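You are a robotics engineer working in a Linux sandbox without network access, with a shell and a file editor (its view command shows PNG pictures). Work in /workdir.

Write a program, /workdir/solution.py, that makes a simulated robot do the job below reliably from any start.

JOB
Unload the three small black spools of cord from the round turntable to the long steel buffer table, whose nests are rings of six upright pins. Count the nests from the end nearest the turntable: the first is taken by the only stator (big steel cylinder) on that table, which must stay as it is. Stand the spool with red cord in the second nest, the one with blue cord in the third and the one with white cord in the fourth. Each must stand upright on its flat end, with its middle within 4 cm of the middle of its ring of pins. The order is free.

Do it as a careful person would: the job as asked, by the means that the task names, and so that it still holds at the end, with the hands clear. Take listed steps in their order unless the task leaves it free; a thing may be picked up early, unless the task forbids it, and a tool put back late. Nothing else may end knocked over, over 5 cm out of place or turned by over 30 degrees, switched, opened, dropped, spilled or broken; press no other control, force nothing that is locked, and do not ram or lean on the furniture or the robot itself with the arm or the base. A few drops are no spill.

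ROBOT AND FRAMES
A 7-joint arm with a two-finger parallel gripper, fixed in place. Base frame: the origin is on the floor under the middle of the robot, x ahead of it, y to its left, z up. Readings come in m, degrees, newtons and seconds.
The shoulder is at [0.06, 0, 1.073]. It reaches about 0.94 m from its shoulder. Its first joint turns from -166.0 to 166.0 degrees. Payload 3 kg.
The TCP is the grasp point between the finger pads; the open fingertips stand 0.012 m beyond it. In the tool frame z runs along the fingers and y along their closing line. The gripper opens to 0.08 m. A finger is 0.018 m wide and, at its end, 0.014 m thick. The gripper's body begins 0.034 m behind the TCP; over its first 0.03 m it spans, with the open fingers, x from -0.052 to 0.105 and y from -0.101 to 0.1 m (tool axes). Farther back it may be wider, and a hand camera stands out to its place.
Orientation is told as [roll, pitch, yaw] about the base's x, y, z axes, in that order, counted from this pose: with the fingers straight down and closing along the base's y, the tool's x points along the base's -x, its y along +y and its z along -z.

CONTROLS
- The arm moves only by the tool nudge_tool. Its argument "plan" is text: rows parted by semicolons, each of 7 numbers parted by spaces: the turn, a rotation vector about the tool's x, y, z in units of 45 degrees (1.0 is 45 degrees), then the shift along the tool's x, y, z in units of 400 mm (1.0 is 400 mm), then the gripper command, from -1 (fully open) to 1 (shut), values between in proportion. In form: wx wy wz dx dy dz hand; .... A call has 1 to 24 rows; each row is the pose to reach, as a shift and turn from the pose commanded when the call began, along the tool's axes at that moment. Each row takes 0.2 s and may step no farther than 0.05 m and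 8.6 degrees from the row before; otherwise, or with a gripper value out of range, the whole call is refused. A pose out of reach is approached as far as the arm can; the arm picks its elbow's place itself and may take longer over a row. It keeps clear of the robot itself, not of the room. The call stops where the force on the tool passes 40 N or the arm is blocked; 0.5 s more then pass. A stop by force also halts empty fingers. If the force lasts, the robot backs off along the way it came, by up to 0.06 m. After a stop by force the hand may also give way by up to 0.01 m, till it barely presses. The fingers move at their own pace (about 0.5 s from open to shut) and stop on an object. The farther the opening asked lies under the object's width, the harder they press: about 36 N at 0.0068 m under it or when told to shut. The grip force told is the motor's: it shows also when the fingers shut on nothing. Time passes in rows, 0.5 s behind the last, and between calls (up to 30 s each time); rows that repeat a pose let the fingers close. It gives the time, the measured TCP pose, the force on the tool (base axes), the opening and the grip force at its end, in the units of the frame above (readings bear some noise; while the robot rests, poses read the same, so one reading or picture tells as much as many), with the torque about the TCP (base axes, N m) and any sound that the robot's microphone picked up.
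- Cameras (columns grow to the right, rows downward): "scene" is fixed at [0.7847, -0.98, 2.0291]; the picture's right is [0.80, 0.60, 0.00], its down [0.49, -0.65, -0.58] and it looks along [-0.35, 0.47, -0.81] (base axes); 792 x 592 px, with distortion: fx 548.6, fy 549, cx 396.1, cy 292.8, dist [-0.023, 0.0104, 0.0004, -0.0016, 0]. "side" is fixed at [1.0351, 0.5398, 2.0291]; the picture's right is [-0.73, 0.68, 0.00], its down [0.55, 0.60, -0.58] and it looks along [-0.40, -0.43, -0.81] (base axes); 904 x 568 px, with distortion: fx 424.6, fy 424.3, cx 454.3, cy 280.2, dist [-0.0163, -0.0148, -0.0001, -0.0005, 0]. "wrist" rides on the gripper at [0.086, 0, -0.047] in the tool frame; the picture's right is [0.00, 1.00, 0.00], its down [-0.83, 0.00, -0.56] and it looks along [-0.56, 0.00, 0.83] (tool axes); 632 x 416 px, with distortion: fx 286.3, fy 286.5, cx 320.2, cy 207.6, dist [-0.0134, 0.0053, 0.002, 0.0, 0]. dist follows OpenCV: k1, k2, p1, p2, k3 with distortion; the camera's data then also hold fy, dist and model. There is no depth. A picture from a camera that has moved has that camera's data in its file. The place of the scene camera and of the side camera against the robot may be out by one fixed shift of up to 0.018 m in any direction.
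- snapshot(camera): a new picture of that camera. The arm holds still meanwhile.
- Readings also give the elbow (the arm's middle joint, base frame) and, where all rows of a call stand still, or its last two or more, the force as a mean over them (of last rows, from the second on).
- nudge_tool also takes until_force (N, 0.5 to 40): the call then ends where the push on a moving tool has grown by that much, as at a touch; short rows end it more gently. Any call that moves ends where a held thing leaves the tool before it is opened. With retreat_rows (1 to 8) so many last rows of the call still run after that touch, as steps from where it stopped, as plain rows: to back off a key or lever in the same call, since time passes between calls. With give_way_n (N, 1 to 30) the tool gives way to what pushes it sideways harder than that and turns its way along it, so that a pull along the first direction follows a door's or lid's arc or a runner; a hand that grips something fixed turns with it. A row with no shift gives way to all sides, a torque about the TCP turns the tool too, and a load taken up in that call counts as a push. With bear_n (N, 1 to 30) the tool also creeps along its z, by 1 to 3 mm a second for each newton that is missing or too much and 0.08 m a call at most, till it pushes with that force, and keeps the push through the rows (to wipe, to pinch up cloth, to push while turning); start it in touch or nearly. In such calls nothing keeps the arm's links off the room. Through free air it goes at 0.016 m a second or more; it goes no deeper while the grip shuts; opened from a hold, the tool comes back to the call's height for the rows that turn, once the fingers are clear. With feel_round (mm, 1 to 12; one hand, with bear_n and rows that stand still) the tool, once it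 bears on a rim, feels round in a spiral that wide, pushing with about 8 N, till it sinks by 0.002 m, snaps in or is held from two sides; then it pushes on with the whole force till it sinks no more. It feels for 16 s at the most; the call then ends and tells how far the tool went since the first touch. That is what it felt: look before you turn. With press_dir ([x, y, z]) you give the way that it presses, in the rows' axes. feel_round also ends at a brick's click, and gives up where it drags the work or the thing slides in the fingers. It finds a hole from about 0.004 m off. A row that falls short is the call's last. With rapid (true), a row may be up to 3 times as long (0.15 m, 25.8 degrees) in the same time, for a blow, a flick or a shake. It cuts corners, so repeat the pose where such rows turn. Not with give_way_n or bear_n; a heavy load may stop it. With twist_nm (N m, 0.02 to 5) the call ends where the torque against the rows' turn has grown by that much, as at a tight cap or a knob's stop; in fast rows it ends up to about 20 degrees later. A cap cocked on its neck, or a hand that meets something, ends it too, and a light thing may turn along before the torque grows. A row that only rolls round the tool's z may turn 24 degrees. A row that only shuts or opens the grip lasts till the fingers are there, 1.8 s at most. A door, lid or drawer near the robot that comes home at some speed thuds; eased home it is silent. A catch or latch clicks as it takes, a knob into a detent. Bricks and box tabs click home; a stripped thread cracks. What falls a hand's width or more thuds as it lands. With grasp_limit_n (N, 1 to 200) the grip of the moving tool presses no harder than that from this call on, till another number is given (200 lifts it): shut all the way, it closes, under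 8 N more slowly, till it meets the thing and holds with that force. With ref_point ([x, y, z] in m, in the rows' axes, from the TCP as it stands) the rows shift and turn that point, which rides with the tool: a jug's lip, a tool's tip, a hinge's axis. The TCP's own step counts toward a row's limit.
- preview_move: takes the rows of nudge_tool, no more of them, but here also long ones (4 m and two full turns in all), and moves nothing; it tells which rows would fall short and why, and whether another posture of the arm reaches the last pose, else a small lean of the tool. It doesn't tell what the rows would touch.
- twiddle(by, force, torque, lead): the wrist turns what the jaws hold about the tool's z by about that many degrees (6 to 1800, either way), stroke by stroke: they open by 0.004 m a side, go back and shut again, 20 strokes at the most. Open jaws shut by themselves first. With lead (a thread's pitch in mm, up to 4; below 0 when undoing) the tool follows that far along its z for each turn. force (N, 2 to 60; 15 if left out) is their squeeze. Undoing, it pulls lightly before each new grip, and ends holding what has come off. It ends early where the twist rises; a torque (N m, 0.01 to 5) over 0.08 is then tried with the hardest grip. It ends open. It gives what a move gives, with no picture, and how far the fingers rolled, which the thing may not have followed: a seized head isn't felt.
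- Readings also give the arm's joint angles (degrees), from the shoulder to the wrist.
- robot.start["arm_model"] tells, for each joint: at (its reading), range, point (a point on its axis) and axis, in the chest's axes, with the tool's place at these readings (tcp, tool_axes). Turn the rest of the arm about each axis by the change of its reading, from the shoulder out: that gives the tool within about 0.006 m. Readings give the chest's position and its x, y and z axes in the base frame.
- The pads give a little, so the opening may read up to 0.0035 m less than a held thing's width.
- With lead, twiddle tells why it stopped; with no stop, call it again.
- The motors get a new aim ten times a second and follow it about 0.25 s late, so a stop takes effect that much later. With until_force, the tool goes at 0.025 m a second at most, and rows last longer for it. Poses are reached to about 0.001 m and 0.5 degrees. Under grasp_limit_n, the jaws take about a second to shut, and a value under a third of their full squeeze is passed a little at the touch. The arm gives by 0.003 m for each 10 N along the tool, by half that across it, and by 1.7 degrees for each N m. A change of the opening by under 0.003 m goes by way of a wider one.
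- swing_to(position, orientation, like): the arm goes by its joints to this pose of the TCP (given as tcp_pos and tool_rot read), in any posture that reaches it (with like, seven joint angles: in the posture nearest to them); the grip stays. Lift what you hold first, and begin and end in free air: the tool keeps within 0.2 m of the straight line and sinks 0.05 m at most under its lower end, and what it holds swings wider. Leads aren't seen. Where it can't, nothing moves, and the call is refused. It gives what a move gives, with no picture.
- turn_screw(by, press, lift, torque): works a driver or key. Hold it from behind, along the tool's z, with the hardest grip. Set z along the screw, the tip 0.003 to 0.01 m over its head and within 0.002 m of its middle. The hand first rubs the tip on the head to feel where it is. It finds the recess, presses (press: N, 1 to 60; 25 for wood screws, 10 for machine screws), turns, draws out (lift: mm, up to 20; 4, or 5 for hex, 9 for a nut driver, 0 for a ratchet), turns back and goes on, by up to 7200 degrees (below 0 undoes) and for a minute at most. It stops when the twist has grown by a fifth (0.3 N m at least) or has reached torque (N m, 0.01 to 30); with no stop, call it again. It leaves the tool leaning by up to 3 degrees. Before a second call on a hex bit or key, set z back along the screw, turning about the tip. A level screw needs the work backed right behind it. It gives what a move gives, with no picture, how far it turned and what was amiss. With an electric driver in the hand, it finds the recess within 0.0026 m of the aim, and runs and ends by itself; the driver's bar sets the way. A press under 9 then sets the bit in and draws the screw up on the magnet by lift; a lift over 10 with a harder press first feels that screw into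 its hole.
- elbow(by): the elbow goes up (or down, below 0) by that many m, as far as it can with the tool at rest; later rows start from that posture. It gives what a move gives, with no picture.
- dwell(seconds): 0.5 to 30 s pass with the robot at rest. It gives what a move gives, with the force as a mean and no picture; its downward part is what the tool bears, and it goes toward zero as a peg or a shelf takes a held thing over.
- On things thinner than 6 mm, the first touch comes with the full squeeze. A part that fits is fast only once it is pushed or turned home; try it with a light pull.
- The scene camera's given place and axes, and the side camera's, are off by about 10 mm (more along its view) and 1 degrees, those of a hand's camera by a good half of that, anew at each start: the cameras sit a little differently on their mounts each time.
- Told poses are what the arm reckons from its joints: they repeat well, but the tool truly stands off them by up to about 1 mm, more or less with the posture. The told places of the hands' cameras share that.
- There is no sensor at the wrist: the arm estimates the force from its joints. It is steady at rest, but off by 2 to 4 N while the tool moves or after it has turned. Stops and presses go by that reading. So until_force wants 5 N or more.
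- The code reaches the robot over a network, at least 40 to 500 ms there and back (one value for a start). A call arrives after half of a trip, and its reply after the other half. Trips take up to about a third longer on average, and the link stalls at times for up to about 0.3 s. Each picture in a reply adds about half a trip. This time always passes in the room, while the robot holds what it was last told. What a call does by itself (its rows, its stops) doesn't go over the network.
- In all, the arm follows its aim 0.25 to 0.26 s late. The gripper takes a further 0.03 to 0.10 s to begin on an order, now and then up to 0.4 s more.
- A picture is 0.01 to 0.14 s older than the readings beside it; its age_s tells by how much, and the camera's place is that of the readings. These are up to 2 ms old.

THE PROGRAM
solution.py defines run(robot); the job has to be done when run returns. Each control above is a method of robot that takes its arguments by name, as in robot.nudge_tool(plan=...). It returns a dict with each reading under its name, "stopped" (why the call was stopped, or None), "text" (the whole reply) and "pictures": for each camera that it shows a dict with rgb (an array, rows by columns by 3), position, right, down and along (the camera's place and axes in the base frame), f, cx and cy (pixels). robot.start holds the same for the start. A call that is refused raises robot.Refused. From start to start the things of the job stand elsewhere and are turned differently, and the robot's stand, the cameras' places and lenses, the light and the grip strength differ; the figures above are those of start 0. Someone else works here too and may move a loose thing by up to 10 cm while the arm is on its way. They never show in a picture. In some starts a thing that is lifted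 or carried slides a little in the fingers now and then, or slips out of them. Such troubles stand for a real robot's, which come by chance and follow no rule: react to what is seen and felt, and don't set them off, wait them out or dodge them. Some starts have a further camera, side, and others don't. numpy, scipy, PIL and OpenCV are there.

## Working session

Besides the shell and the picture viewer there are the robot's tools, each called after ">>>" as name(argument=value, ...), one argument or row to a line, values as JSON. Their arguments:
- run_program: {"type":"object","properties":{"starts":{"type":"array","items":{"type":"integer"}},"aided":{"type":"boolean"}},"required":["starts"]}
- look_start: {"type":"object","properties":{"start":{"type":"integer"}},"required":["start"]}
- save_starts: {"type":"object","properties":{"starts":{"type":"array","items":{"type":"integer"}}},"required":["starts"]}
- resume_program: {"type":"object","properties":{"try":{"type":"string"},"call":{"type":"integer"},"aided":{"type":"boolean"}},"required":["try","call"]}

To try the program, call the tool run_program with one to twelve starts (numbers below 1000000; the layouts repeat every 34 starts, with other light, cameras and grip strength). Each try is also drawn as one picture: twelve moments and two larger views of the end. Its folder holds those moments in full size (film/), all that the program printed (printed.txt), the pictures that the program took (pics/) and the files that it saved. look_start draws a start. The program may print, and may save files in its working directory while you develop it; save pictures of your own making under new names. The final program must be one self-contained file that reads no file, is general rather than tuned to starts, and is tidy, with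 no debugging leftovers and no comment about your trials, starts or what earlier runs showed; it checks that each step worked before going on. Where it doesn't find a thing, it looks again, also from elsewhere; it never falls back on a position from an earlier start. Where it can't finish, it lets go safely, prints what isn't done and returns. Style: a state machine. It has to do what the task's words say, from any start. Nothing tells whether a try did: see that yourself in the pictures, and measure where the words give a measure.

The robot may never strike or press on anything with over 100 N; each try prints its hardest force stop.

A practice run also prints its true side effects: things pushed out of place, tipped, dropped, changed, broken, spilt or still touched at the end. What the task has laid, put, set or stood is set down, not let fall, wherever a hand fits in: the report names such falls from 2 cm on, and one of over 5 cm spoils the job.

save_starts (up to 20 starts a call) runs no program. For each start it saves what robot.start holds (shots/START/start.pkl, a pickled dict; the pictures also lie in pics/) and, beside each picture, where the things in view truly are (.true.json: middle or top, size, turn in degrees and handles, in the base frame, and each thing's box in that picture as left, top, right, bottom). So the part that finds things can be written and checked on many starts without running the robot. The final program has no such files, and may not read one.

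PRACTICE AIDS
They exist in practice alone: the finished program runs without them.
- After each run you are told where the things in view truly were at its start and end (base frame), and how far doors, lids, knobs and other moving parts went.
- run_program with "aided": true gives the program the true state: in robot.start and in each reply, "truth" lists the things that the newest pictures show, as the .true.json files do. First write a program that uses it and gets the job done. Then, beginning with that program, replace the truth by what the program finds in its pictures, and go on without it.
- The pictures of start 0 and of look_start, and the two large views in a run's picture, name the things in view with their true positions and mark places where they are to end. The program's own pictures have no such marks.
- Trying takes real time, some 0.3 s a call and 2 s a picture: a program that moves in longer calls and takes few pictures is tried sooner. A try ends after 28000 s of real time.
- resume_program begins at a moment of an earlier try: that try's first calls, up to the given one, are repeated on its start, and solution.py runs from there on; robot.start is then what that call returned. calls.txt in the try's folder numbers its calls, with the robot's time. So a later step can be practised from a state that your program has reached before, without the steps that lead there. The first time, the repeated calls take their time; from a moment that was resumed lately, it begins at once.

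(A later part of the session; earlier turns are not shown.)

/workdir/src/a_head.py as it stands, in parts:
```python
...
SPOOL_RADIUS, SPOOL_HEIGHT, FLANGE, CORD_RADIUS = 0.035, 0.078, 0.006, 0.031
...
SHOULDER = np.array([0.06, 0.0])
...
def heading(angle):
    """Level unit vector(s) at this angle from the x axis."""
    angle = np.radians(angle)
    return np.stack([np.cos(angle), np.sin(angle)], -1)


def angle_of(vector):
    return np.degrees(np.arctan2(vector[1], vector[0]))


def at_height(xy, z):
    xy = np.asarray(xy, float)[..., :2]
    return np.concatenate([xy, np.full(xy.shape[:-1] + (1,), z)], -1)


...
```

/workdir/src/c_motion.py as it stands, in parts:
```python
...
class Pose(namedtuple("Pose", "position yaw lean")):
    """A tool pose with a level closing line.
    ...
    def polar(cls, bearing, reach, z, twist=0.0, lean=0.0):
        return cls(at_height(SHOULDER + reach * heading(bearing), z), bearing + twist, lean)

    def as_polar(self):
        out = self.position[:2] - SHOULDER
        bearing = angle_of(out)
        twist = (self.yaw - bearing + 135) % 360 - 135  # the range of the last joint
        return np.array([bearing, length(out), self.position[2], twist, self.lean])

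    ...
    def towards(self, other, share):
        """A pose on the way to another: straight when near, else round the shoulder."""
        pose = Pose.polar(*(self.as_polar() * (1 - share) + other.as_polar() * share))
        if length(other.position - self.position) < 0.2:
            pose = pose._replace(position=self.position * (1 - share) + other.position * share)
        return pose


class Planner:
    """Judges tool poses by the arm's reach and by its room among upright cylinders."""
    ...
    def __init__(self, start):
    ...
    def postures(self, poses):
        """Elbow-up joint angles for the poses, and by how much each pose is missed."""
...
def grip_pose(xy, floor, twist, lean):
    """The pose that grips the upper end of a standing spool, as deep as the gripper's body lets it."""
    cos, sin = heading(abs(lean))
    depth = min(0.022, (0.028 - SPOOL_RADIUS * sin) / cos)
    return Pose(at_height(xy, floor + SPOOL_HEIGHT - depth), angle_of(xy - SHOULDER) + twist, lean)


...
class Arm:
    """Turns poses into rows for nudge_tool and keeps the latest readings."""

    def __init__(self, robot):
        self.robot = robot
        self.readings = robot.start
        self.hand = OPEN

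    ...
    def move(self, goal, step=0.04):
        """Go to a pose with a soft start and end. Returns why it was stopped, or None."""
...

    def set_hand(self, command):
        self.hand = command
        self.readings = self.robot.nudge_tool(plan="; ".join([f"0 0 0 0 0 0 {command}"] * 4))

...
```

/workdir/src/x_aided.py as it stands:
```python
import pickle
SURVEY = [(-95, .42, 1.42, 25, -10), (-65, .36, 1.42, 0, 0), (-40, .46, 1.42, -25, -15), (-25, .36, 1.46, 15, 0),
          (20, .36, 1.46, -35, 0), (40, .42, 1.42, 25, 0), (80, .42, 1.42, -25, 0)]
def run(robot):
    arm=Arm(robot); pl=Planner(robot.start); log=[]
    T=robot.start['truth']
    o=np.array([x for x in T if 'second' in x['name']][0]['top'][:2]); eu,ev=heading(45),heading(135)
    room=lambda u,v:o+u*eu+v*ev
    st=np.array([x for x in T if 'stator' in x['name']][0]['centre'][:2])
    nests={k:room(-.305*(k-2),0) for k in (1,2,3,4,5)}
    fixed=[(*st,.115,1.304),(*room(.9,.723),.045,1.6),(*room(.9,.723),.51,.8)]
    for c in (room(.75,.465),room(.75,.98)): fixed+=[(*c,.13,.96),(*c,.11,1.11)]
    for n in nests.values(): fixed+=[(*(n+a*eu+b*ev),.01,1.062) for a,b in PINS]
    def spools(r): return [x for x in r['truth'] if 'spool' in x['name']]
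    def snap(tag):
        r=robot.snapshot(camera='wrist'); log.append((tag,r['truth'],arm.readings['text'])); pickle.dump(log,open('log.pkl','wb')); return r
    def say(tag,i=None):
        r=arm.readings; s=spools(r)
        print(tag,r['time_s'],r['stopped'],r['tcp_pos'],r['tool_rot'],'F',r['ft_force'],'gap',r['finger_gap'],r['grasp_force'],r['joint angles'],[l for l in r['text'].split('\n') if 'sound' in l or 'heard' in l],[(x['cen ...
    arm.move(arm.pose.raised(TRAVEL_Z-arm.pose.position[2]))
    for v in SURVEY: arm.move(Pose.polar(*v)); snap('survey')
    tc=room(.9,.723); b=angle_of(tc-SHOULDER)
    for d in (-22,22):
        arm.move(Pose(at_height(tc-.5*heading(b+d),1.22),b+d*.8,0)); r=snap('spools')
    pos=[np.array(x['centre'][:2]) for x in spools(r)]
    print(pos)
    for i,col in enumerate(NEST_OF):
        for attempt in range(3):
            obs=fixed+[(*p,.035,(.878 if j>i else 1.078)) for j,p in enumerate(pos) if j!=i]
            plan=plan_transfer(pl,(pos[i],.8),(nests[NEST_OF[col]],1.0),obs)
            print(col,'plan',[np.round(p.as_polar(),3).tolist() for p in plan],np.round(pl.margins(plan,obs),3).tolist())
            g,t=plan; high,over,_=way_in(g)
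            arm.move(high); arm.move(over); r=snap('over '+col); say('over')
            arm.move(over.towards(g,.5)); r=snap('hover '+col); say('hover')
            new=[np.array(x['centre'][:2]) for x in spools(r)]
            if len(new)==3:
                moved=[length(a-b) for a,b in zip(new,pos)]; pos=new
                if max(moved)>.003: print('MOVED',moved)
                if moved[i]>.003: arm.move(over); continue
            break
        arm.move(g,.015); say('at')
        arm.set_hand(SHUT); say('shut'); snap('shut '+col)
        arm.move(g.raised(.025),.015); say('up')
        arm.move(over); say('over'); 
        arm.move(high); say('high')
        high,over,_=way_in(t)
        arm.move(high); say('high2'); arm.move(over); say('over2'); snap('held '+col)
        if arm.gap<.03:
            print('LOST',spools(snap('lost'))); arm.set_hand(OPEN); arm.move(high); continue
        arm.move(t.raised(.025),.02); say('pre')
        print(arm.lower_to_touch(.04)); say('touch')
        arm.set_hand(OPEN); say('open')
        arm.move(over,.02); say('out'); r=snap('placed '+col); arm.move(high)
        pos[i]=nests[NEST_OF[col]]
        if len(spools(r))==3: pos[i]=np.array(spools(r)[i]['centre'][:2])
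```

>>> run_program(
  starts=[0,1,2,4,8,13],
  aided=true,
)

```text
start 0: the program ran to its end; ended at 171 s after 80 calls; force stops 0; side effects: none; picture: runs/004_start0/film.png
truly, at the start (base frame, m): lacing cord spool middle [0.682, 0.352, 0.839], turned 71.0 degrees; buffer table second nest top [0.666, -0.44, 1.0], turned 45.0 degrees; lacing cord spool middle [0.545, 0.468, 0.839], turned 67.0 degrees; buffer table third nest top [0.45, -0.656, 1.0], turned 45.0 degrees; lacing cord spool middle [0.728, 0.588, 0.839], turned 52.0 degrees; buffer table fourth nest top [0.235, -0.871, 1.0], turned 45.0 degrees; stator middle [0.841, -0.296, 1.152], turned 138.0 degrees
truly, at the end (base frame, m): lacing cord spool middle [0.666, -0.44, 1.039], turned 55.0 degrees; buffer table second nest top [0.666, -0.44, 1.0], turned 45.0 degrees; lacing cord spool middle [0.45, -0.655, 1.039], turned -36.0 degrees; buffer table third nest top [0.45, -0.656, 1.0], turned 45.0 degrees; lacing cord spool middle [0.234, -0.872, 1.039], turned -38.0 degrees; buffer table fourth nest top [0.235, -0.871, 1.0], turned 45.0 degrees; stator middle [0.841, -0.296, 1.152], turned 138.0 degrees
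truly, parts that move: rotary table turns from 0 (shut) to 360 (open) degrees: 0 at the start, 0 to 0 on the way, -0 at the end
, 68.7, -161.6] [] []
white plan [[41.356, 0.89, 0.873, 150.0, -45.0], [-78.665, 0.889, 1.073, 180.0, -45.0]] [[0.026, 0.031], [0.013, 0.034], [29.468, 28.99]]
over 131.7 None [0.6517, 0.5718, 0.9909] [0.0, 45.1, -168.7] F [0.8, -0.2, -0.5] gap 0.08 0.0 [40.3, 41.9, 7.2, 79.9, -59.7, 31.9, -102.2] [] []
hover 133.7 None [0.69, 0.5797, 0.9324] [0.0, 45.1, -168.6] F [0.2, -0.6, 1.0] gap 0.08 0.1 [39.8, 53.8, 6.3, 67.8, -59.4, 30.6, -104.2] [] []
at 136.1 None [0.7281, 0.5873, 0.8737] [0.1, 44.8, -168.6] F [-0.1, 0.6, 0.3] gap 0.08 0.1 [39.1, 69.9, 7.4, 48.3, -56.0, 32.1, -111.1] [] [([0.728, 0.588, 0.839], 0)]
shut 137.9 None [0.728, 0.5875, 0.8738] [0.3, 44.9, -168.5] F [0.5, 0.5, 0.4] gap 0.0693 36.2 [39.1, 69.9, 7.4, 48.3, -56.1, 32.1, -111.1] [] [([0.729, 0.588, 0.839], 0)]
up 139.8 None [0.728, 0.5884, 0.8981] [0.2, 44.9, -168.5] F [0.5, 0.5, -2.0] gap 0.0693 36.1 [38.8, 67.1, 8.1, 49.9, -55.4, 33.2, -112.3] [] [([0.729, 0.589, 0.863], 0)]
over 141.6 None [0.6518, 0.5721, 0.9911] [-0.5, 45.0, -169.0] F [0.6, 0.1, -2.3] gap 0.0693 36.2 [40.2, 41.8, 7.1, 79.9, -59.6, 31.5, -102.1] [] [([0.653, 0.572, 0.956], 1)]
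high 145.6 None [0.3903, 0.3206, 1.4224] [0.1, 45.1, -168.6] F [0.1, -0.7, -1.5] gap 0.0693 36.0 [40.2, -32.3, 9.0, 113.4, -23.9, 63.2, -137.9] [] [([0.392, 0.321, 1.388], 0)]
high2 152.5 None [0.1506, -0.4508, 1.4221] [0.0, 45.1, 101.8] F [2.0, -1.9, -2.0] gap 0.0693 35.9 [-10.7, -52.8, -34.3, 115.1, -53.6, 72.0, -145.7] [] [([0.151, -0.452, 1.388], 0)]
over2 155.7 None [0.2189, -0.795, 1.1902] [-0.2, 45.1, 101.1] F [0.3, -1.0, -1.6] gap 0.0693 36.6 [53.6, -48.9, -107.8, 78.3, -68.2, 44.0, -147.8] [] [([0.22, -0.796, 1.157], 0)]
pre 158.6 None [0.2342, -0.8714, 1.0976] [-0.3, 45.0, 101.1] F [1.1, -1.2, -2.5] gap 0.0693 36.1 [70.6, -64.8, -116.1, 55.7, -72.7, 42.6, -153.9] [] [([0.235, -0.872, 1.065], 0)]
True
touch 163.3 stopped in row 20: the force on the tool changed by as much as was asked; the commanded pose now lies on the row's line, as far along as the tool got [0.2332, -0.8709, 1.0722] [0.3, 44.9, 101.5] F [0.1, -1.2, 0.1] gap 0.0693 35.8 [70.1, -65.8, -117.4, 57.4, -74.5, 40.7, -152.2] [] [([0.234, -0.872, 1.039], 0)]
open 164.9 None [0.2332, -0.8709, 1.0722] [0.3, 44.9, 101.5] F [-0.2, -1.1, -0.6] gap 0.08 0.0 [70.1, -65.8, -117.4, 57.4, -74.5, 40.7, -152.2] [] [([0.234, -0.872, 1.039], 0)]
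out 167.5 None [0.2199, -0.7952, 1.1906] [0.3, 44.9, 101.5] F [0.3, -1.6, -1.2] gap 0.08 0.1 [53.8, -49.4, -107.1, 77.9, -69.2, 44.9, -147.7] [] []

start 1: the program ran to its end; ended at 196 s after 89 calls; force stops 0; side effects: none; picture: runs/004_start1/film.png
truly, at the start (base frame, m): lacing cord spool middle [0.379, 0.484, 0.839], turned 161.0 degrees; buffer table second nest top [0.454, -0.369, 1.0], turned 45.0 degrees; lacing cord spool middle [0.223, 0.499, 0.839], turned -153.0 degrees; buffer table third nest top [0.238, -0.585, 1.0], turned 45.0 degrees; lacing cord spool middle [0.477, 0.664, 0.839], turned -179.0 degrees; buffer table fourth nest top [0.023, -0.8, 1.0], turned 45.0 degrees; stator middle [0.669, -0.153, 1.152], turned 33.0 degrees
truly, at the end (base frame, m): lacing cord spool middle [0.455, -0.368, 1.039], turned 76.0 degrees; buffer table second nest top [0.454, -0.369, 1.0], turned 45.0 degrees; lacing cord spool middle [0.239, -0.584, 1.039], turned 109.0 degrees; buffer table third nest top [0.238, -0.585, 1.0], turned 45.0 degrees; lacing cord spool middle [0.023, -0.802, 1.039], turned 60.0 degrees; buffer table fourth nest top [0.023, -0.8, 1.0], turned 45.0 degrees; stator middle [0.669, -0.153, 1.152], turned 33.0 degrees
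truly, parts that move: rotary table turns from 0 (shut) to 360 (open) degrees: 0 at the start, 0 to 0 on the way, -0 at the end
ite plan [[57.871, 0.784, 0.861, 140.0, -20.0], [-92.671, 0.801, 1.061, 170.0, -20.0]] [[0.026, 0.036], [0.07, 0.053], [48.783, 41.856]]
over 153.0 None [0.4413, 0.6519, 1.0048] [0.2, 20.0, -162.2] F [0.9, -0.7, 0.0] gap 0.0798 0.0 [43.7, 35.9, 24.0, 83.6, -35.4, 53.1, -116.7] [] []
hover 155.3 None [0.4598, 0.6581, 0.9323] [0.1, 20.0, -162.2] F [0.7, 1.1, 2.0] gap 0.0798 0.1 [44.6, 43.5, 21.5, 81.5, -38.8, 47.7, -114.8] [] [([0.477, 0.664, 0.839], 0)]
at 158.1 None [0.477, 0.6641, 0.8609] [0.1, 20.0, -162.2] F [0.3, 1.7, 1.4] gap 0.0798 0.0 [45.8, 52.3, 19.0, 76.5, -41.3, 43.7, -113.8] [] [([0.477, 0.664, 0.839], 0)]
shut 160.4 None [0.4768, 0.6641, 0.8608] [-0.2, 19.8, -161.9] F [0.2, 2.6, 0.9] gap 0.0578 25.2 [45.5, 52.3, 19.3, 76.6, -41.1, 43.4, -114.4] [] [([0.477, 0.664, 0.839], 0)]
up 162.4 None [0.4771, 0.6636, 0.8858] [0.0, 20.0, -162.2] F [0.4, 1.8, -2.7] gap 0.0578 25.1 [45.2, 50.0, 20.0, 77.1, -40.4, 45.4, -114.8] [] [([0.478, 0.664, 0.864], 0)]
over 164.3 None [0.4401, 0.653, 1.0036] [0.1, 20.0, -162.2] F [1.3, -0.1, -2.4] gap 0.0578 25.1 [43.3, 36.0, 24.6, 83.8, -35.9, 53.1, -116.3] [] [([0.441, 0.653, 0.982], 0)]
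high 168.2 None [0.291, 0.396, 1.4221] [-0.1, 20.2, -162.2] F [2.2, 0.0, -1.2] gap 0.0578 24.7 [32.7, -20.3, 24.1, 90.4, -4.3, 92.3, -142.0] [] [([0.292, 0.397, 1.4], 0)]
high2 176.6 None [0.0424, -0.4592, 1.4222] [0.0, 19.7, 77.3] F [2.2, -1.5, -0.1] gap 0.0578 25.0 [-21.9, -33.5, -40.3, 91.9, -34.4, 96.9, -146.8] [] [([0.043, -0.46, 1.401], 0)]
over2 179.6 None [0.0306, -0.7641, 1.2038] [0.1, 20.2, 77.4] F [-0.1, 0.7, 0.1] gap 0.0578 25.1 [52.6, -42.0, -117.8, 62.9, -45.9, 75.6, -151.7] [] [([0.031, -0.765, 1.183], 0)]
pre 182.7 None [0.0223, -0.8004, 1.0868] [0.1, 20.2, 77.4] F [-0.3, 0.0, 0.2] gap 0.0578 24.9 [54.9, -50.3, -123.3, 65.7, -50.7, 65.3, -149.4] [] [([0.023, -0.801, 1.066], 0)]
True
touch 187.5 stopped in row 20: the force on the tool changed by as much as was asked; the commanded pose now lies on the row's line, as far along as the tool got [0.0227, -0.8006, 1.0606] [0.0, 20.1, 77.4] F [2.1, -0.8, 0.0] gap 0.0578 25.6 [54.1, -51.5, -123.6, 68.3, -52.0, 62.7, -148.0] [] [([0.023, -0.802, 1.039], 0)]
open 189.3 None [0.0227, -0.8006, 1.0606] [0.0, 20.1, 77.4] F [2.1, -0.7, -0.8] gap 0.0796 0.0 [54.1, -51.4, -123.6, 68.3, -52.0, 62.7, -148.0] [] [([0.023, -0.802, 1.039], 0)]
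out 192.0 None [0.031, -0.7635, 1.204] [0.0, 20.1, 77.4] F [1.0, 1.4, -2.0] gap 0.0796 0.1 [52.0, -42.7, -116.1, 63.0, -47.1, 76.2, -151.2] [] []

start 2: the program ran to its end; ended at 176 s after 91 calls; force stops 0; side effects: none; picture: runs/004_start2/film.png
truly, at the start (base frame, m): lacing cord spool middle [0.484, 0.491, 0.839], turned 157.0 degrees; buffer table second nest top [0.454, -0.298, 1.0], turned 45.0 degrees; lacing cord spool middle [0.218, 0.566, 0.839], turned -164.0 degrees; buffer table third nest top [0.238, -0.514, 1.0], turned 45.0 degrees; lacing cord spool middle [0.467, 0.753, 0.839], turned -95.0 degrees; buffer table fourth nest top [0.023, -0.73, 1.0], turned 45.0 degrees; stator middle [0.718, -0.195, 1.152], turned 61.0 degrees
truly, at the end (base frame, m): lacing cord spool middle [0.453, -0.299, 1.039], turned 160.0 degrees; buffer table second nest top [0.454, -0.298, 1.0], turned 45.0 degrees; lacing cord spool middle [0.239, -0.515, 1.039], turned 46.0 degrees; buffer table third nest top [0.238, -0.514, 1.0], turned 45.0 degrees; lacing cord spool middle [0.022, -0.728, 1.039], turned 101.0 degrees; buffer table fourth nest top [0.023, -0.73, 1.0], turned 45.0 degrees; stator middle [0.718, -0.195, 1.152], turned 61.0 degrees
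truly, parts that move: rotary table turns from 0 (shut) to 360 (open) degrees: 0 at the start, 0 to 0 on the way, 0 at the end
e plan [[61.609, 0.856, 0.866, 180.0, -30.0], [-92.93, 0.73, 1.066, 170.0, -30.0]] [[0.024, 0.033], [0.039, 0.152], [28.993, 47.637]]
over 139.8 None [0.4393, 0.7063, 1.0022] [0.0, 29.8, -118.3] F [-1.2, 6.2, 1.7] gap 0.0796 0.1 [54.4, 37.0, 8.8, 86.1, -9.8, 27.7, -174.0] [] []
hover 141.4 None [0.4542, 0.728, 0.9339] [0.0, 30.2, -118.4] F [-2.3, 7.2, 1.6] gap 0.0796 0.0 [54.9, 47.7, 8.4, 78.3, -11.7, 24.4, -173.3] [] [([0.467, 0.753, 0.839], 0)]
at 143.6 None [0.467, 0.7534, 0.8655] [-0.1, 30.2, -118.4] F [-3.1, 6.4, 0.7] gap 0.0796 0.1 [55.9, 61.0, 8.3, 64.7, -12.9, 24.8, -173.3] [] [([0.467, 0.753, 0.839], 0)]
shut 145.3 None [0.467, 0.7534, 0.8658] [0.0, 30.2, -118.3] F [-2.4, 6.8, 0.4] gap 0.0682 41.9 [56.0, 61.0, 8.2, 64.7, -13.0, 24.7, -173.2] [] [([0.467, 0.753, 0.839], 0)]
up 146.7 None [0.4675, 0.7532, 0.8902] [0.1, 29.7, -118.3] F [-2.4, 6.5, -2.1] gap 0.0682 41.6 [56.7, 58.3, 7.1, 65.4, -10.5, 27.0, -174.6] [] [([0.467, 0.753, 0.863], 1)]
over 148.3 None [0.4406, 0.7038, 1.0013] [-0.4, 30.1, -118.6] F [-3.4, 7.5, -1.2] gap 0.0682 41.6 [52.8, 37.0, 10.5, 86.7, -10.9, 27.0, -173.6] [] [([0.441, 0.704, 0.975], 0)]
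high 151.9 None [0.2761, 0.4054, 1.4217] [0.2, 30.0, -118.7] F [-1.9, 6.0, -0.5] gap 0.0682 42.2 [50.7, -28.4, 7.5, 105.1, 5.1, 73.1, -183.2] [] [([0.276, 0.405, 1.395], 0)]
high2 159.8 None [0.0432, -0.4611, 1.4221] [-0.1, 30.1, 77.3] F [-0.1, 6.6, 0.0] gap 0.0682 42.2 [-23.8, -40.4, -35.8, 101.6, -43.1, 87.7, -142.3] [] [([0.043, -0.461, 1.395], 0)]
over2 162.2 None [0.0359, -0.677, 1.2014] [0.0, 30.2, 77.3] F [-0.8, 7.0, 1.4] gap 0.0682 42.6 [16.6, -23.9, -96.6, 101.4, -42.0, 51.1, -144.2] [] [([0.036, -0.677, 1.175], 0)]
pre 164.7 None [0.0221, -0.7288, 1.0912] [0.0, 30.2, 76.8] F [-0.4, 6.2, 1.4] gap 0.0682 41.9 [33.9, -35.7, -114.7, 97.9, -56.1, 45.0, -136.7] [] [([0.022, -0.729, 1.065], 0)]
True
touch 169.0 stopped in row 18: the force on the tool changed by as much as was asked; the commanded pose now lies on the row's line, as far along as the tool got [0.0222, -0.7286, 1.0659] [0.1, 30.2, 76.8] F [0.1, 1.7, 0.1] gap 0.0682 41.8 [35.3, -36.4, -117.4, 99.3, -58.0, 42.4, -134.8] [] [([0.022, -0.728, 1.039], 0)]
open 170.4 None [0.0222, -0.7287, 1.066] [0.0, 30.2, 76.8] F [-0.2, 1.7, -0.4] gap 0.0799 0.1 [35.3, -36.4, -117.4, 99.3, -58.0, 42.4, -134.8] [] [([0.022, -0.728, 1.039], 0)]
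out 172.8 None [0.0345, -0.6763, 1.2008] [0.1, 29.9, 76.8] F [1.1, -0.1, -0.2] gap 0.0799 0.1 [16.7, -23.7, -96.8, 101.2, -41.8, 51.5, -143.9] [] []

start 4: the program ran to its end; ended at 154 s after 82 calls; force stops 0; side effects: none; picture: runs/004_start4/film.png
truly, at the start (base frame, m): lacing cord spool middle [0.502, 0.488, 0.839], turned 45.0 degrees; buffer table second nest top [0.525, -0.369, 1.0], turned 45.0 degrees; lacing cord spool middle [0.401, 0.549, 0.839], turned -160.0 degrees; buffer table third nest top [0.309, -0.585, 1.0], turned 45.0 degrees; lacing cord spool middle [0.617, 0.667, 0.839], turned -136.0 degrees; buffer table fourth nest top [0.093, -0.8, 1.0], turned 45.0 degrees; stator middle [0.726, -0.065, 1.152], turned -118.0 degrees
truly, at the end (base frame, m): lacing cord spool middle [0.525, -0.369, 1.039], turned -59.0 degrees; buffer table second nest top [0.525, -0.369, 1.0], turned 45.0 degrees; lacing cord spool middle [0.31, -0.584, 1.039], turned 60.0 degrees; buffer table third nest top [0.309, -0.585, 1.0], turned 45.0 degrees; lacing cord spool middle [0.093, -0.792, 1.039], turned 93.0 degrees; buffer table fourth nest top [0.093, -0.8, 1.0], turned 45.0 degrees; stator middle [0.726, -0.065, 1.152], turned -118.0 degrees
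truly, parts that move: rotary table turns from 0 (shut) to 360 (open) degrees: 0 at the start, 0 to 0 on the way, 0 at the end
7.2, -36.7, 79.6, 10.2, 86.4, 8.9] [] []
white plan [[50.135, 0.869, 0.873, 140.0, -45.0], [-87.591, 0.801, 1.073, 140.0, -45.0]] [[0.006, 0.034], [0.022, 0.082], [34.122, 66.1]]
over 119.8 None [0.541, 0.6549, 0.9921] [0.0, 45.2, -169.7] F [-0.4, 1.5, 3.5] gap 0.08 0.0 [45.1, 42.7, 17.7, 78.2, -67.7, 45.6, -91.2] [] []
hover 121.1 None [0.579, 0.6597, 0.933] [-0.1, 45.1, -170.2] F [-1.0, 2.9, 2.5] gap 0.08 0.1 [45.3, 52.8, 15.4, 69.1, -69.1, 43.1, -91.5] [] []
at 123.0 None [0.6169, 0.667, 0.873] [0.1, 45.0, -169.7] F [-0.7, -0.2, 3.1] gap 0.08 0.1 [45.6, 66.1, 14.3, 54.2, -68.3, 41.4, -96.1] [] [([0.617, 0.667, 0.839], 0)]
shut 124.6 None [0.617, 0.6671, 0.8729] [0.1, 45.0, -169.7] F [-0.9, -0.8, 3.0] gap 0.0693 30.5 [45.7, 66.1, 14.3, 54.2, -68.3, 41.4, -96.1] [] [([0.617, 0.667, 0.839], 0)]
up 125.9 None [0.6172, 0.6671, 0.8983] [0.1, 45.0, -169.7] F [-2.0, 1.0, -0.9] gap 0.0693 31.0 [45.2, 63.3, 14.9, 55.8, -67.3, 42.4, -97.4] [] [([0.617, 0.667, 0.864], 0)]
over 127.5 None [0.5409, 0.6528, 0.9914] [-0.3, 44.9, -170.3] F [-2.0, 2.9, 0.0] gap 0.0693 30.4 [45.6, 42.4, 16.7, 78.7, -66.7, 45.2, -91.1] [] [([0.54, 0.653, 0.957], 0)]
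high 131.2 None [0.3332, 0.371, 1.4221] [0.1, 44.9, -169.9] F [-1.3, 3.1, 1.9] gap 0.0693 30.7 [41.7, -30.3, 16.6, 109.7, -25.4, 69.3, -129.1] [] [([0.333, 0.371, 1.388], 0)]
high2 138.2 None [0.1095, -0.4572, 1.4224] [0.0, 44.8, 52.6] F [-3.0, 2.0, 1.6] gap 0.069 30.2 [-18.1, -35.6, -29.7, 105.6, -61.4, 93.9, -108.2] [] [([0.11, -0.452, 1.386], 5)]
over2 141.0 None [0.1386, -0.7397, 1.1917] [0.1, 45.2, 52.3] F [-2.2, 2.4, 1.1] gap 0.0688 29.4 [-32.9, 27.9, -56.8, 90.5, -13.5, 41.6, -124.2] [] [([0.139, -0.733, 1.154], 6)]
pre 143.3 None [0.0936, -0.7999, 1.0976] [0.1, 45.1, 52.4] F [-3.3, 1.8, 1.8] gap 0.0688 29.4 [-47.6, 41.2, -48.9, 84.0, -4.2, 32.9, -128.7] [] [([0.094, -0.793, 1.06], 6)]
True
touch 146.7 stopped in row 14: the force on the tool changed by as much as was asked; the commanded pose now lies on the row's line, as far along as the tool got [0.0935, -0.7994, 1.0802] [-0.5, 45.3, 51.9] F [-0.9, 0.5, -0.9] gap 0.0688 29.8 [-47.6, 42.0, -48.6, 85.6, -4.3, 30.5, -127.5] [] [([0.094, -0.793, 1.042], 6)]
open 148.3 None [0.0934, -0.7995, 1.0803] [-0.2, 44.8, 52.1] F [-0.6, 1.0, -1.9] gap 0.08 0.1 [-47.9, 41.9, -48.2, 85.2, -4.2, 31.1, -128.0] [] [([0.093, -0.792, 1.039], 0)]
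out 150.5 None [0.142, -0.7389, 1.191] [0.2, 45.1, 52.6] F [-0.1, -1.2, -1.4] gap 0.08 0.0 [-32.8, 27.8, -56.6, 90.5, -13.8, 41.7, -124.0] [] []

start 8: the program ran to its end; ended at 174 s after 83 calls; force stops 0; side effects: none; picture: runs/004_start8/film.png
truly, at the start (base frame, m): lacing cord spool middle [0.429, 0.686, 0.839], turned 136.0 degrees; buffer table second nest top [0.454, -0.228, 1.0], turned 45.0 degrees; lacing cord spool middle [0.151, 0.793, 0.839], turned -78.0 degrees; buffer table third nest top [0.238, -0.443, 1.0], turned 45.0 degrees; lacing cord spool middle [0.478, 0.803, 0.839], turned 162.0 degrees; buffer table fourth nest top [0.023, -0.659, 1.0], turned 45.0 degrees; stator middle [0.632, -0.078, 1.152], turned -100.0 degrees
truly, at the end (base frame, m): lacing cord spool middle [0.453, -0.228, 1.039], turned 84.0 degrees; buffer table second nest top [0.454, -0.228, 1.0], turned 45.0 degrees; lacing cord spool middle [0.238, -0.443, 1.039], turned 130.0 degrees; buffer table third nest top [0.238, -0.443, 1.0], turned 45.0 degrees; lacing cord spool middle [0.023, -0.66, 1.039], turned -14.0 degrees; buffer table fourth nest top [0.023, -0.659, 1.0], turned 45.0 degrees; stator middle [0.632, -0.078, 1.152], turned -100.0 degrees
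truly, parts that move: rotary table turns from 0 (shut) to 360 (open) degrees: 0 at the start, 0 to 0 on the way, 0 at the end
0.4] [] []
white plan [[62.501, 0.905, 0.873, 160.0, -45.0], [-93.241, 0.66, 1.073, 140.0, -45.0]] [[0.019, 0.035], [0.007, 0.207], [24.474, 57.58]]
over 136.1 None [0.4178, 0.7489, 0.9891] [0.0, 44.7, -137.6] F [-1.5, -0.2, -1.2] gap 0.0799 0.0 [48.2, 44.8, 22.0, 79.4, -68.0, 28.3, -110.2] [] []
hover 137.8 None [0.4493, 0.7771, 0.9331] [0.0, 45.0, -137.1] F [-1.0, -0.6, -1.2] gap 0.0799 0.1 [50.3, 58.0, 20.6, 64.8, -67.8, 27.5, -114.4] [] []
at 140.1 None [0.4784, 0.802, 0.8732] [0.0, 44.9, -137.5] F [-0.5, -1.0, 0.3] gap 0.0799 0.1 [53.8, 76.9, 22.3, 40.0, -62.8, 30.4, -125.3] [] [([0.478, 0.803, 0.839], 0)]
shut 141.8 None [0.4792, 0.8029, 0.8741] [0.3, 45.0, -137.3] F [-1.2, -0.6, 2.9] gap 0.0691 19.9 [54.1, 77.3, 22.3, 39.1, -62.7, 30.7, -125.8] [] [([0.479, 0.803, 0.839], 0)]
up 143.5 None [0.4776, 0.8029, 0.8974] [-0.4, 44.9, -137.8] F [-1.3, -0.9, -2.9] gap 0.0691 20.4 [53.2, 73.4, 22.7, 43.2, -62.5, 31.0, -125.1] [] [([0.477, 0.803, 0.862], 1)]
over 145.3 None [0.4205, 0.7502, 0.9911] [0.2, 45.1, -137.4] F [-0.7, -0.6, -2.1] gap 0.0691 19.9 [49.0, 44.8, 20.8, 78.9, -67.5, 27.8, -110.5] [] [([0.42, 0.75, 0.956], 0)]
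high 149.2 None [0.2579, 0.4148, 1.4215] [0.2, 45.2, -137.4] F [-0.4, -0.3, -2.4] gap 0.0691 20.3 [45.1, -36.6, 16.4, 117.1, -5.2, 55.4, -159.0] [] [([0.258, 0.415, 1.386], 0)]
high2 157.2 None [0.0721, -0.4599, 1.4213] [-0.4, 44.9, 46.5] F [-0.6, 0.3, 2.5] gap 0.0691 19.4 [-35.2, -32.0, -23.8, 106.4, -55.5, 88.5, -109.9] [] [([0.073, -0.46, 1.386], 1)]
over2 159.6 None [0.0752, -0.6013, 1.1906] [0.5, 45.0, 47.1] F [-1.0, 1.3, 2.5] gap 0.0691 20.0 [-34.5, -9.3, -44.3, 118.3, -55.9, 52.3, -97.2] [] [([0.075, -0.601, 1.156], 0)]
pre 162.3 None [0.0227, -0.6601, 1.0991] [-0.3, 45.0, 46.6] F [-1.0, 0.9, 3.9] gap 0.0691 19.8 [-41.6, 10.5, -50.6, 116.6, -46.0, 30.1, -100.8] [] [([0.023, -0.66, 1.064], 0)]
True
touch 166.7 stopped in row 18: the force on the tool changed by as much as was asked; the commanded pose now lies on the row's line, as far along as the tool got [0.0231, -0.6597, 1.0742] [0.2, 45.1, 46.6] F [1.7, -1.1, -0.3] gap 0.0691 19.7 [-42.1, 13.2, -50.8, 117.7, -46.8, 27.5, -98.3] [] [([0.023, -0.66, 1.039], 0)]
open 168.4 None [0.0231, -0.6597, 1.0742] [0.2, 45.1, 46.6] F [1.7, -0.1, -0.9] gap 0.0799 0.0 [-42.1, 13.2, -50.8, 117.7, -46.8, 27.5, -98.3] [] [([0.023, -0.66, 1.039], 0)]
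out 170.9 None [0.0754, -0.6036, 1.191] [0.2, 45.1, 46.7] F [0.5, 0.1, -0.7] gap 0.0799 0.1 [-33.5, -8.9, -45.4, 117.9, -55.9, 52.3, -96.9] [] []

start 13: the program ran to its end; ended at 174 s after 90 calls; force stops 0; side effects: none; picture: runs/004_start13/film.png
truly, at the start (base frame, m): lacing cord spool middle [0.477, 0.505, 0.839], turned 51.0 degrees; buffer table second nest top [0.454, -0.298, 1.0], turned 45.0 degrees; lacing cord spool middle [0.192, 0.612, 0.839], turned 83.0 degrees; buffer table third nest top [0.238, -0.514, 1.0], turned 45.0 degrees; lacing cord spool middle [0.45, 0.779, 0.839], turned 135.0 degrees; buffer table fourth nest top [0.023, -0.73, 1.0], turned 45.0 degrees; stator middle [0.631, -0.155, 1.152], turned 36.0 degrees
truly, at the end (base frame, m): lacing cord spool middle [0.455, -0.299, 1.039], turned 69.0 degrees; buffer table second nest top [0.454, -0.298, 1.0], turned 45.0 degrees; lacing cord spool middle [0.238, -0.514, 1.039], turned -81.0 degrees; buffer table third nest top [0.238, -0.514, 1.0], turned 45.0 degrees; lacing cord spool middle [0.023, -0.729, 1.039], turned -18.0 degrees; buffer table fourth nest top [0.023, -0.73, 1.0], turned 45.0 degrees; stator middle [0.631, -0.155, 1.152], turned 36.0 degrees
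truly, parts that move: rotary table turns from 0 (shut) to 360 (open) degrees: 0 at the start, 0 to 0 on the way, 0 at the end
 np.float64(0.08273451516749224)]
white plan [[57.981, 0.875, 0.873, 140.0, -45.0], [-92.93, 0.73, 1.073, 140.0, -45.0]] [[0.015, 0.035], [0.017, 0.145], [32.022, 69.179]]
over 138.1 None [0.4517, 0.7175, 0.9916] [0.3, 45.1, -162.1] F [1.3, -6.1, 2.2] gap 0.0796 0.0 [61.6, 42.6, 5.1, 77.0, -58.2, 41.9, -94.5] [] []
hover 139.5 None [0.4875, 0.7302, 0.9328] [-0.2, 45.1, -162.1] F [4.0, -4.0, 2.8] gap 0.0796 0.1 [60.2, 53.2, 4.1, 67.4, -58.7, 38.9, -95.3] [] []
at 141.5 None [0.5233, 0.7422, 0.8732] [-0.2, 45.1, -162.1] F [1.4, -4.1, 3.7] gap 0.0796 0.1 [58.9, 67.0, 4.1, 51.7, -56.9, 38.6, -99.4] [] [([0.524, 0.742, 0.839], 0)]
shut 143.1 None [0.5234, 0.742, 0.873] [-0.1, 45.1, -162.1] F [1.6, -4.5, 2.9] gap 0.069 29.3 [58.9, 67.0, 4.0, 51.7, -57.0, 38.6, -99.4] [] [([0.524, 0.742, 0.839], 0)]
up 144.5 None [0.5245, 0.742, 0.8984] [-0.1, 45.1, -162.1] F [2.2, -3.5, 0.8] gap 0.069 29.0 [58.5, 64.3, 4.7, 53.2, -56.3, 39.6, -100.8] [] [([0.525, 0.742, 0.865], 0)]
over 146.1 None [0.45, 0.7182, 0.9916] [-0.1, 44.6, -162.0] F [2.0, -4.7, 2.1] gap 0.069 28.9 [61.1, 42.5, 5.8, 77.2, -58.0, 41.6, -94.8] [] [([0.45, 0.718, 0.957], 1)]
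high 149.9 None [0.2782, 0.4051, 1.4225] [0.2, 45.1, -161.7] F [1.6, -4.6, 1.0] gap 0.069 29.3 [62.1, -28.9, 8.7, 109.1, -31.9, 72.0, -124.9] [] [([0.279, 0.405, 1.388], 0)]
high2 157.6 None [0.0707, -0.4594, 1.4209] [-0.3, 44.7, 46.8] F [0.9, -3.2, 1.6] gap 0.069 29.1 [-5.9, -42.2, -35.5, 104.8, -71.0, 104.1, -103.8] [] [([0.071, -0.46, 1.385], 1)]
over2 160.2 None [0.0749, -0.6727, 1.1918] [0.1, 45.2, 47.1] F [0.8, -2.6, 1.8] gap 0.069 28.4 [26.1, -35.6, -88.7, 102.3, -82.1, 74.6, -92.3] [] [([0.075, -0.673, 1.155], 0)]
pre 162.6 None [0.0223, -0.7295, 1.0986] [0.1, 45.2, 47.1] F [0.8, -2.7, 2.3] gap 0.069 29.0 [34.7, -44.2, -103.5, 97.7, -91.8, 67.8, -90.8] [] [([0.023, -0.729, 1.061], 0)]
True
touch 166.7 stopped in row 17: the force on the tool changed by as much as was asked; the commanded pose now lies on the row's line, as far along as the tool got [0.0225, -0.7292, 1.0765] [-0.3, 45.5, 46.8] F [0.8, -0.9, -1.5] gap 0.069 28.8 [35.1, -45.0, -105.2, 99.2, -93.8, 66.5, -88.3] [] [([0.023, -0.729, 1.039], 0)]
open 168.3 None [0.0224, -0.7293, 1.0765] [-0.1, 45.0, 47.0] F [0.8, -1.0, -0.8] gap 0.0799 0.0 [35.2, -45.1, -105.1, 98.9, -93.3, 66.7, -88.9] [] [([0.023, -0.729, 1.039], 0)]
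out 170.7 None [0.0758, -0.6727, 1.1912] [-0.1, 45.0, 47.0] F [-0.7, -1.0, -0.9] gap 0.0799 0.1 [26.3, -34.1, -89.8, 102.2, -80.5, 73.3, -92.5] [] []
```

```bash
cd /workdir; grep -H -E "MOVED|LOST" runs/004*/printed.txt | cut -c1-200; grep -h "^shut" runs/004*/printed.txt | awk '{print $8,$15,$16}' | tr '\n' ';'
python3 - <<'E'
import re
s=open('src/c_motion.py').read()
s=s.replace('''    depth = min(0.022, (0.028 - SPOOL_RADIUS * sin) / cos)
    return Pose(at_height(xy, floor + SPOOL_HEIGHT - depth), angle_of(xy - SHOULDER) + twist, lean)
''','''    yaw, short = angle_of(xy - SHOULDER) + twist, 0.004 * sin
    depth = min(0.024, (0.0305 - (SPOOL_RADIUS - short) * sin) / cos)
    return Pose(at_height(xy - np.sign(lean) * short * heading(yaw), floor + SPOOL_HEIGHT - depth), yaw, lean)
''')
s=s.replace('''    def __init__(self, robot):
        self.robot = robot
''','''    def __init__(self, robot, planner):
        self.robot, self.planner = robot, planner
''')
s=s.replace('''    def set_hand(''','''    def swing(self, goal):
        """Go round the shoulder through free air, elbow up. Returns why it was stopped, or None."""
        start = self.pose
        legs = 1 + int(abs(goal.as_polar()[0] - start.as_polar()[0]) / 85)
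        for leg in range(1, legs + 1):
            pose = start.towards(goal, leg / legs)
            like = np.degrees(self.planner.postures([pose])[0][0])
            try:
                self.readings = self.robot.swing_to(
                    position=pose.position.tolist(), like=like.tolist(),
                    orientation=[0.0, float(-pose.lean), float((pose.yaw + 180) % 360 - 180)])
                stopped = self.readings["stopped"]
            except self.robot.Refused as e:
                print("REFUSED", e)
                stopped = self.move(pose)
            if stopped:
                return stopped
        return None

    def set_hand(''')
open('src/c_motion.py','w').write(s)
s=open('src/x_aided.py').read()
s=s.replace("import pickle\n","import pickle,builtins\ndef print(*a):\n    with open('log.txt','a') as f: builtins.print(*a,file=f)\n")
s=s.replace("arm=Arm(robot); pl=Planner(robot.start);","pl=Planner(robot.start); arm=Arm(robot,pl);")
s=s.replace("for v in SURVEY: arm.move(Pose.polar(*v)); snap('survey')","for v in SURVEY: arm.swing(Pose.polar(*v)); snap('survey'); say('survey')")
s=s.replace("arm.move(high); arm.move(over); r=","arm.swing(high); say('high0'); arm.move(over); r=").replace("arm.move(high); say('high2')","arm.swing(high); say('high2')")
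open('src/x_aided.py','w').write(s)
E
cat src/a_head.py src/c_motion.py src/x_aided.py > solution.py
```

```text
runs/004_start1/printed.txt:MOVED [np.float64(0.0), np.float64(0.09326306878931231), np.float64(0.0)]
runs/004_start13/printed.txt:MOVED [np.float64(0.0), np.float64(0.0), np.float64(0.08273451516749224)]
runs/004_start2/printed.txt:MOVED [np.float64(0.0), np.float64(0.05580322571321479), np.float64(0.0)]
45.0, 0.0691 35.3;20.1, 0.0573 36.1;44.9, 0.0693 36.2;0.1, 0.0578 25.1;0.0, 0.0578 24.9;19.8, 0.0578 25.2;-20.0, 0.0578 28.8;0.0, 0.0575 28.9;45.1, 0.069 29.3;-20.2, 0.0576 42.1;-0.1, 0.0576 41.7;30.2, 0.0682 41.9;0.1, 0.0575 31.3;-0.1, 0.0575 30.6;45.0, 0.0693 30.5;20.0, 0.0578 19.9;20.0, 0.0576 20.1;45.0, 0.0691 19.9;
```

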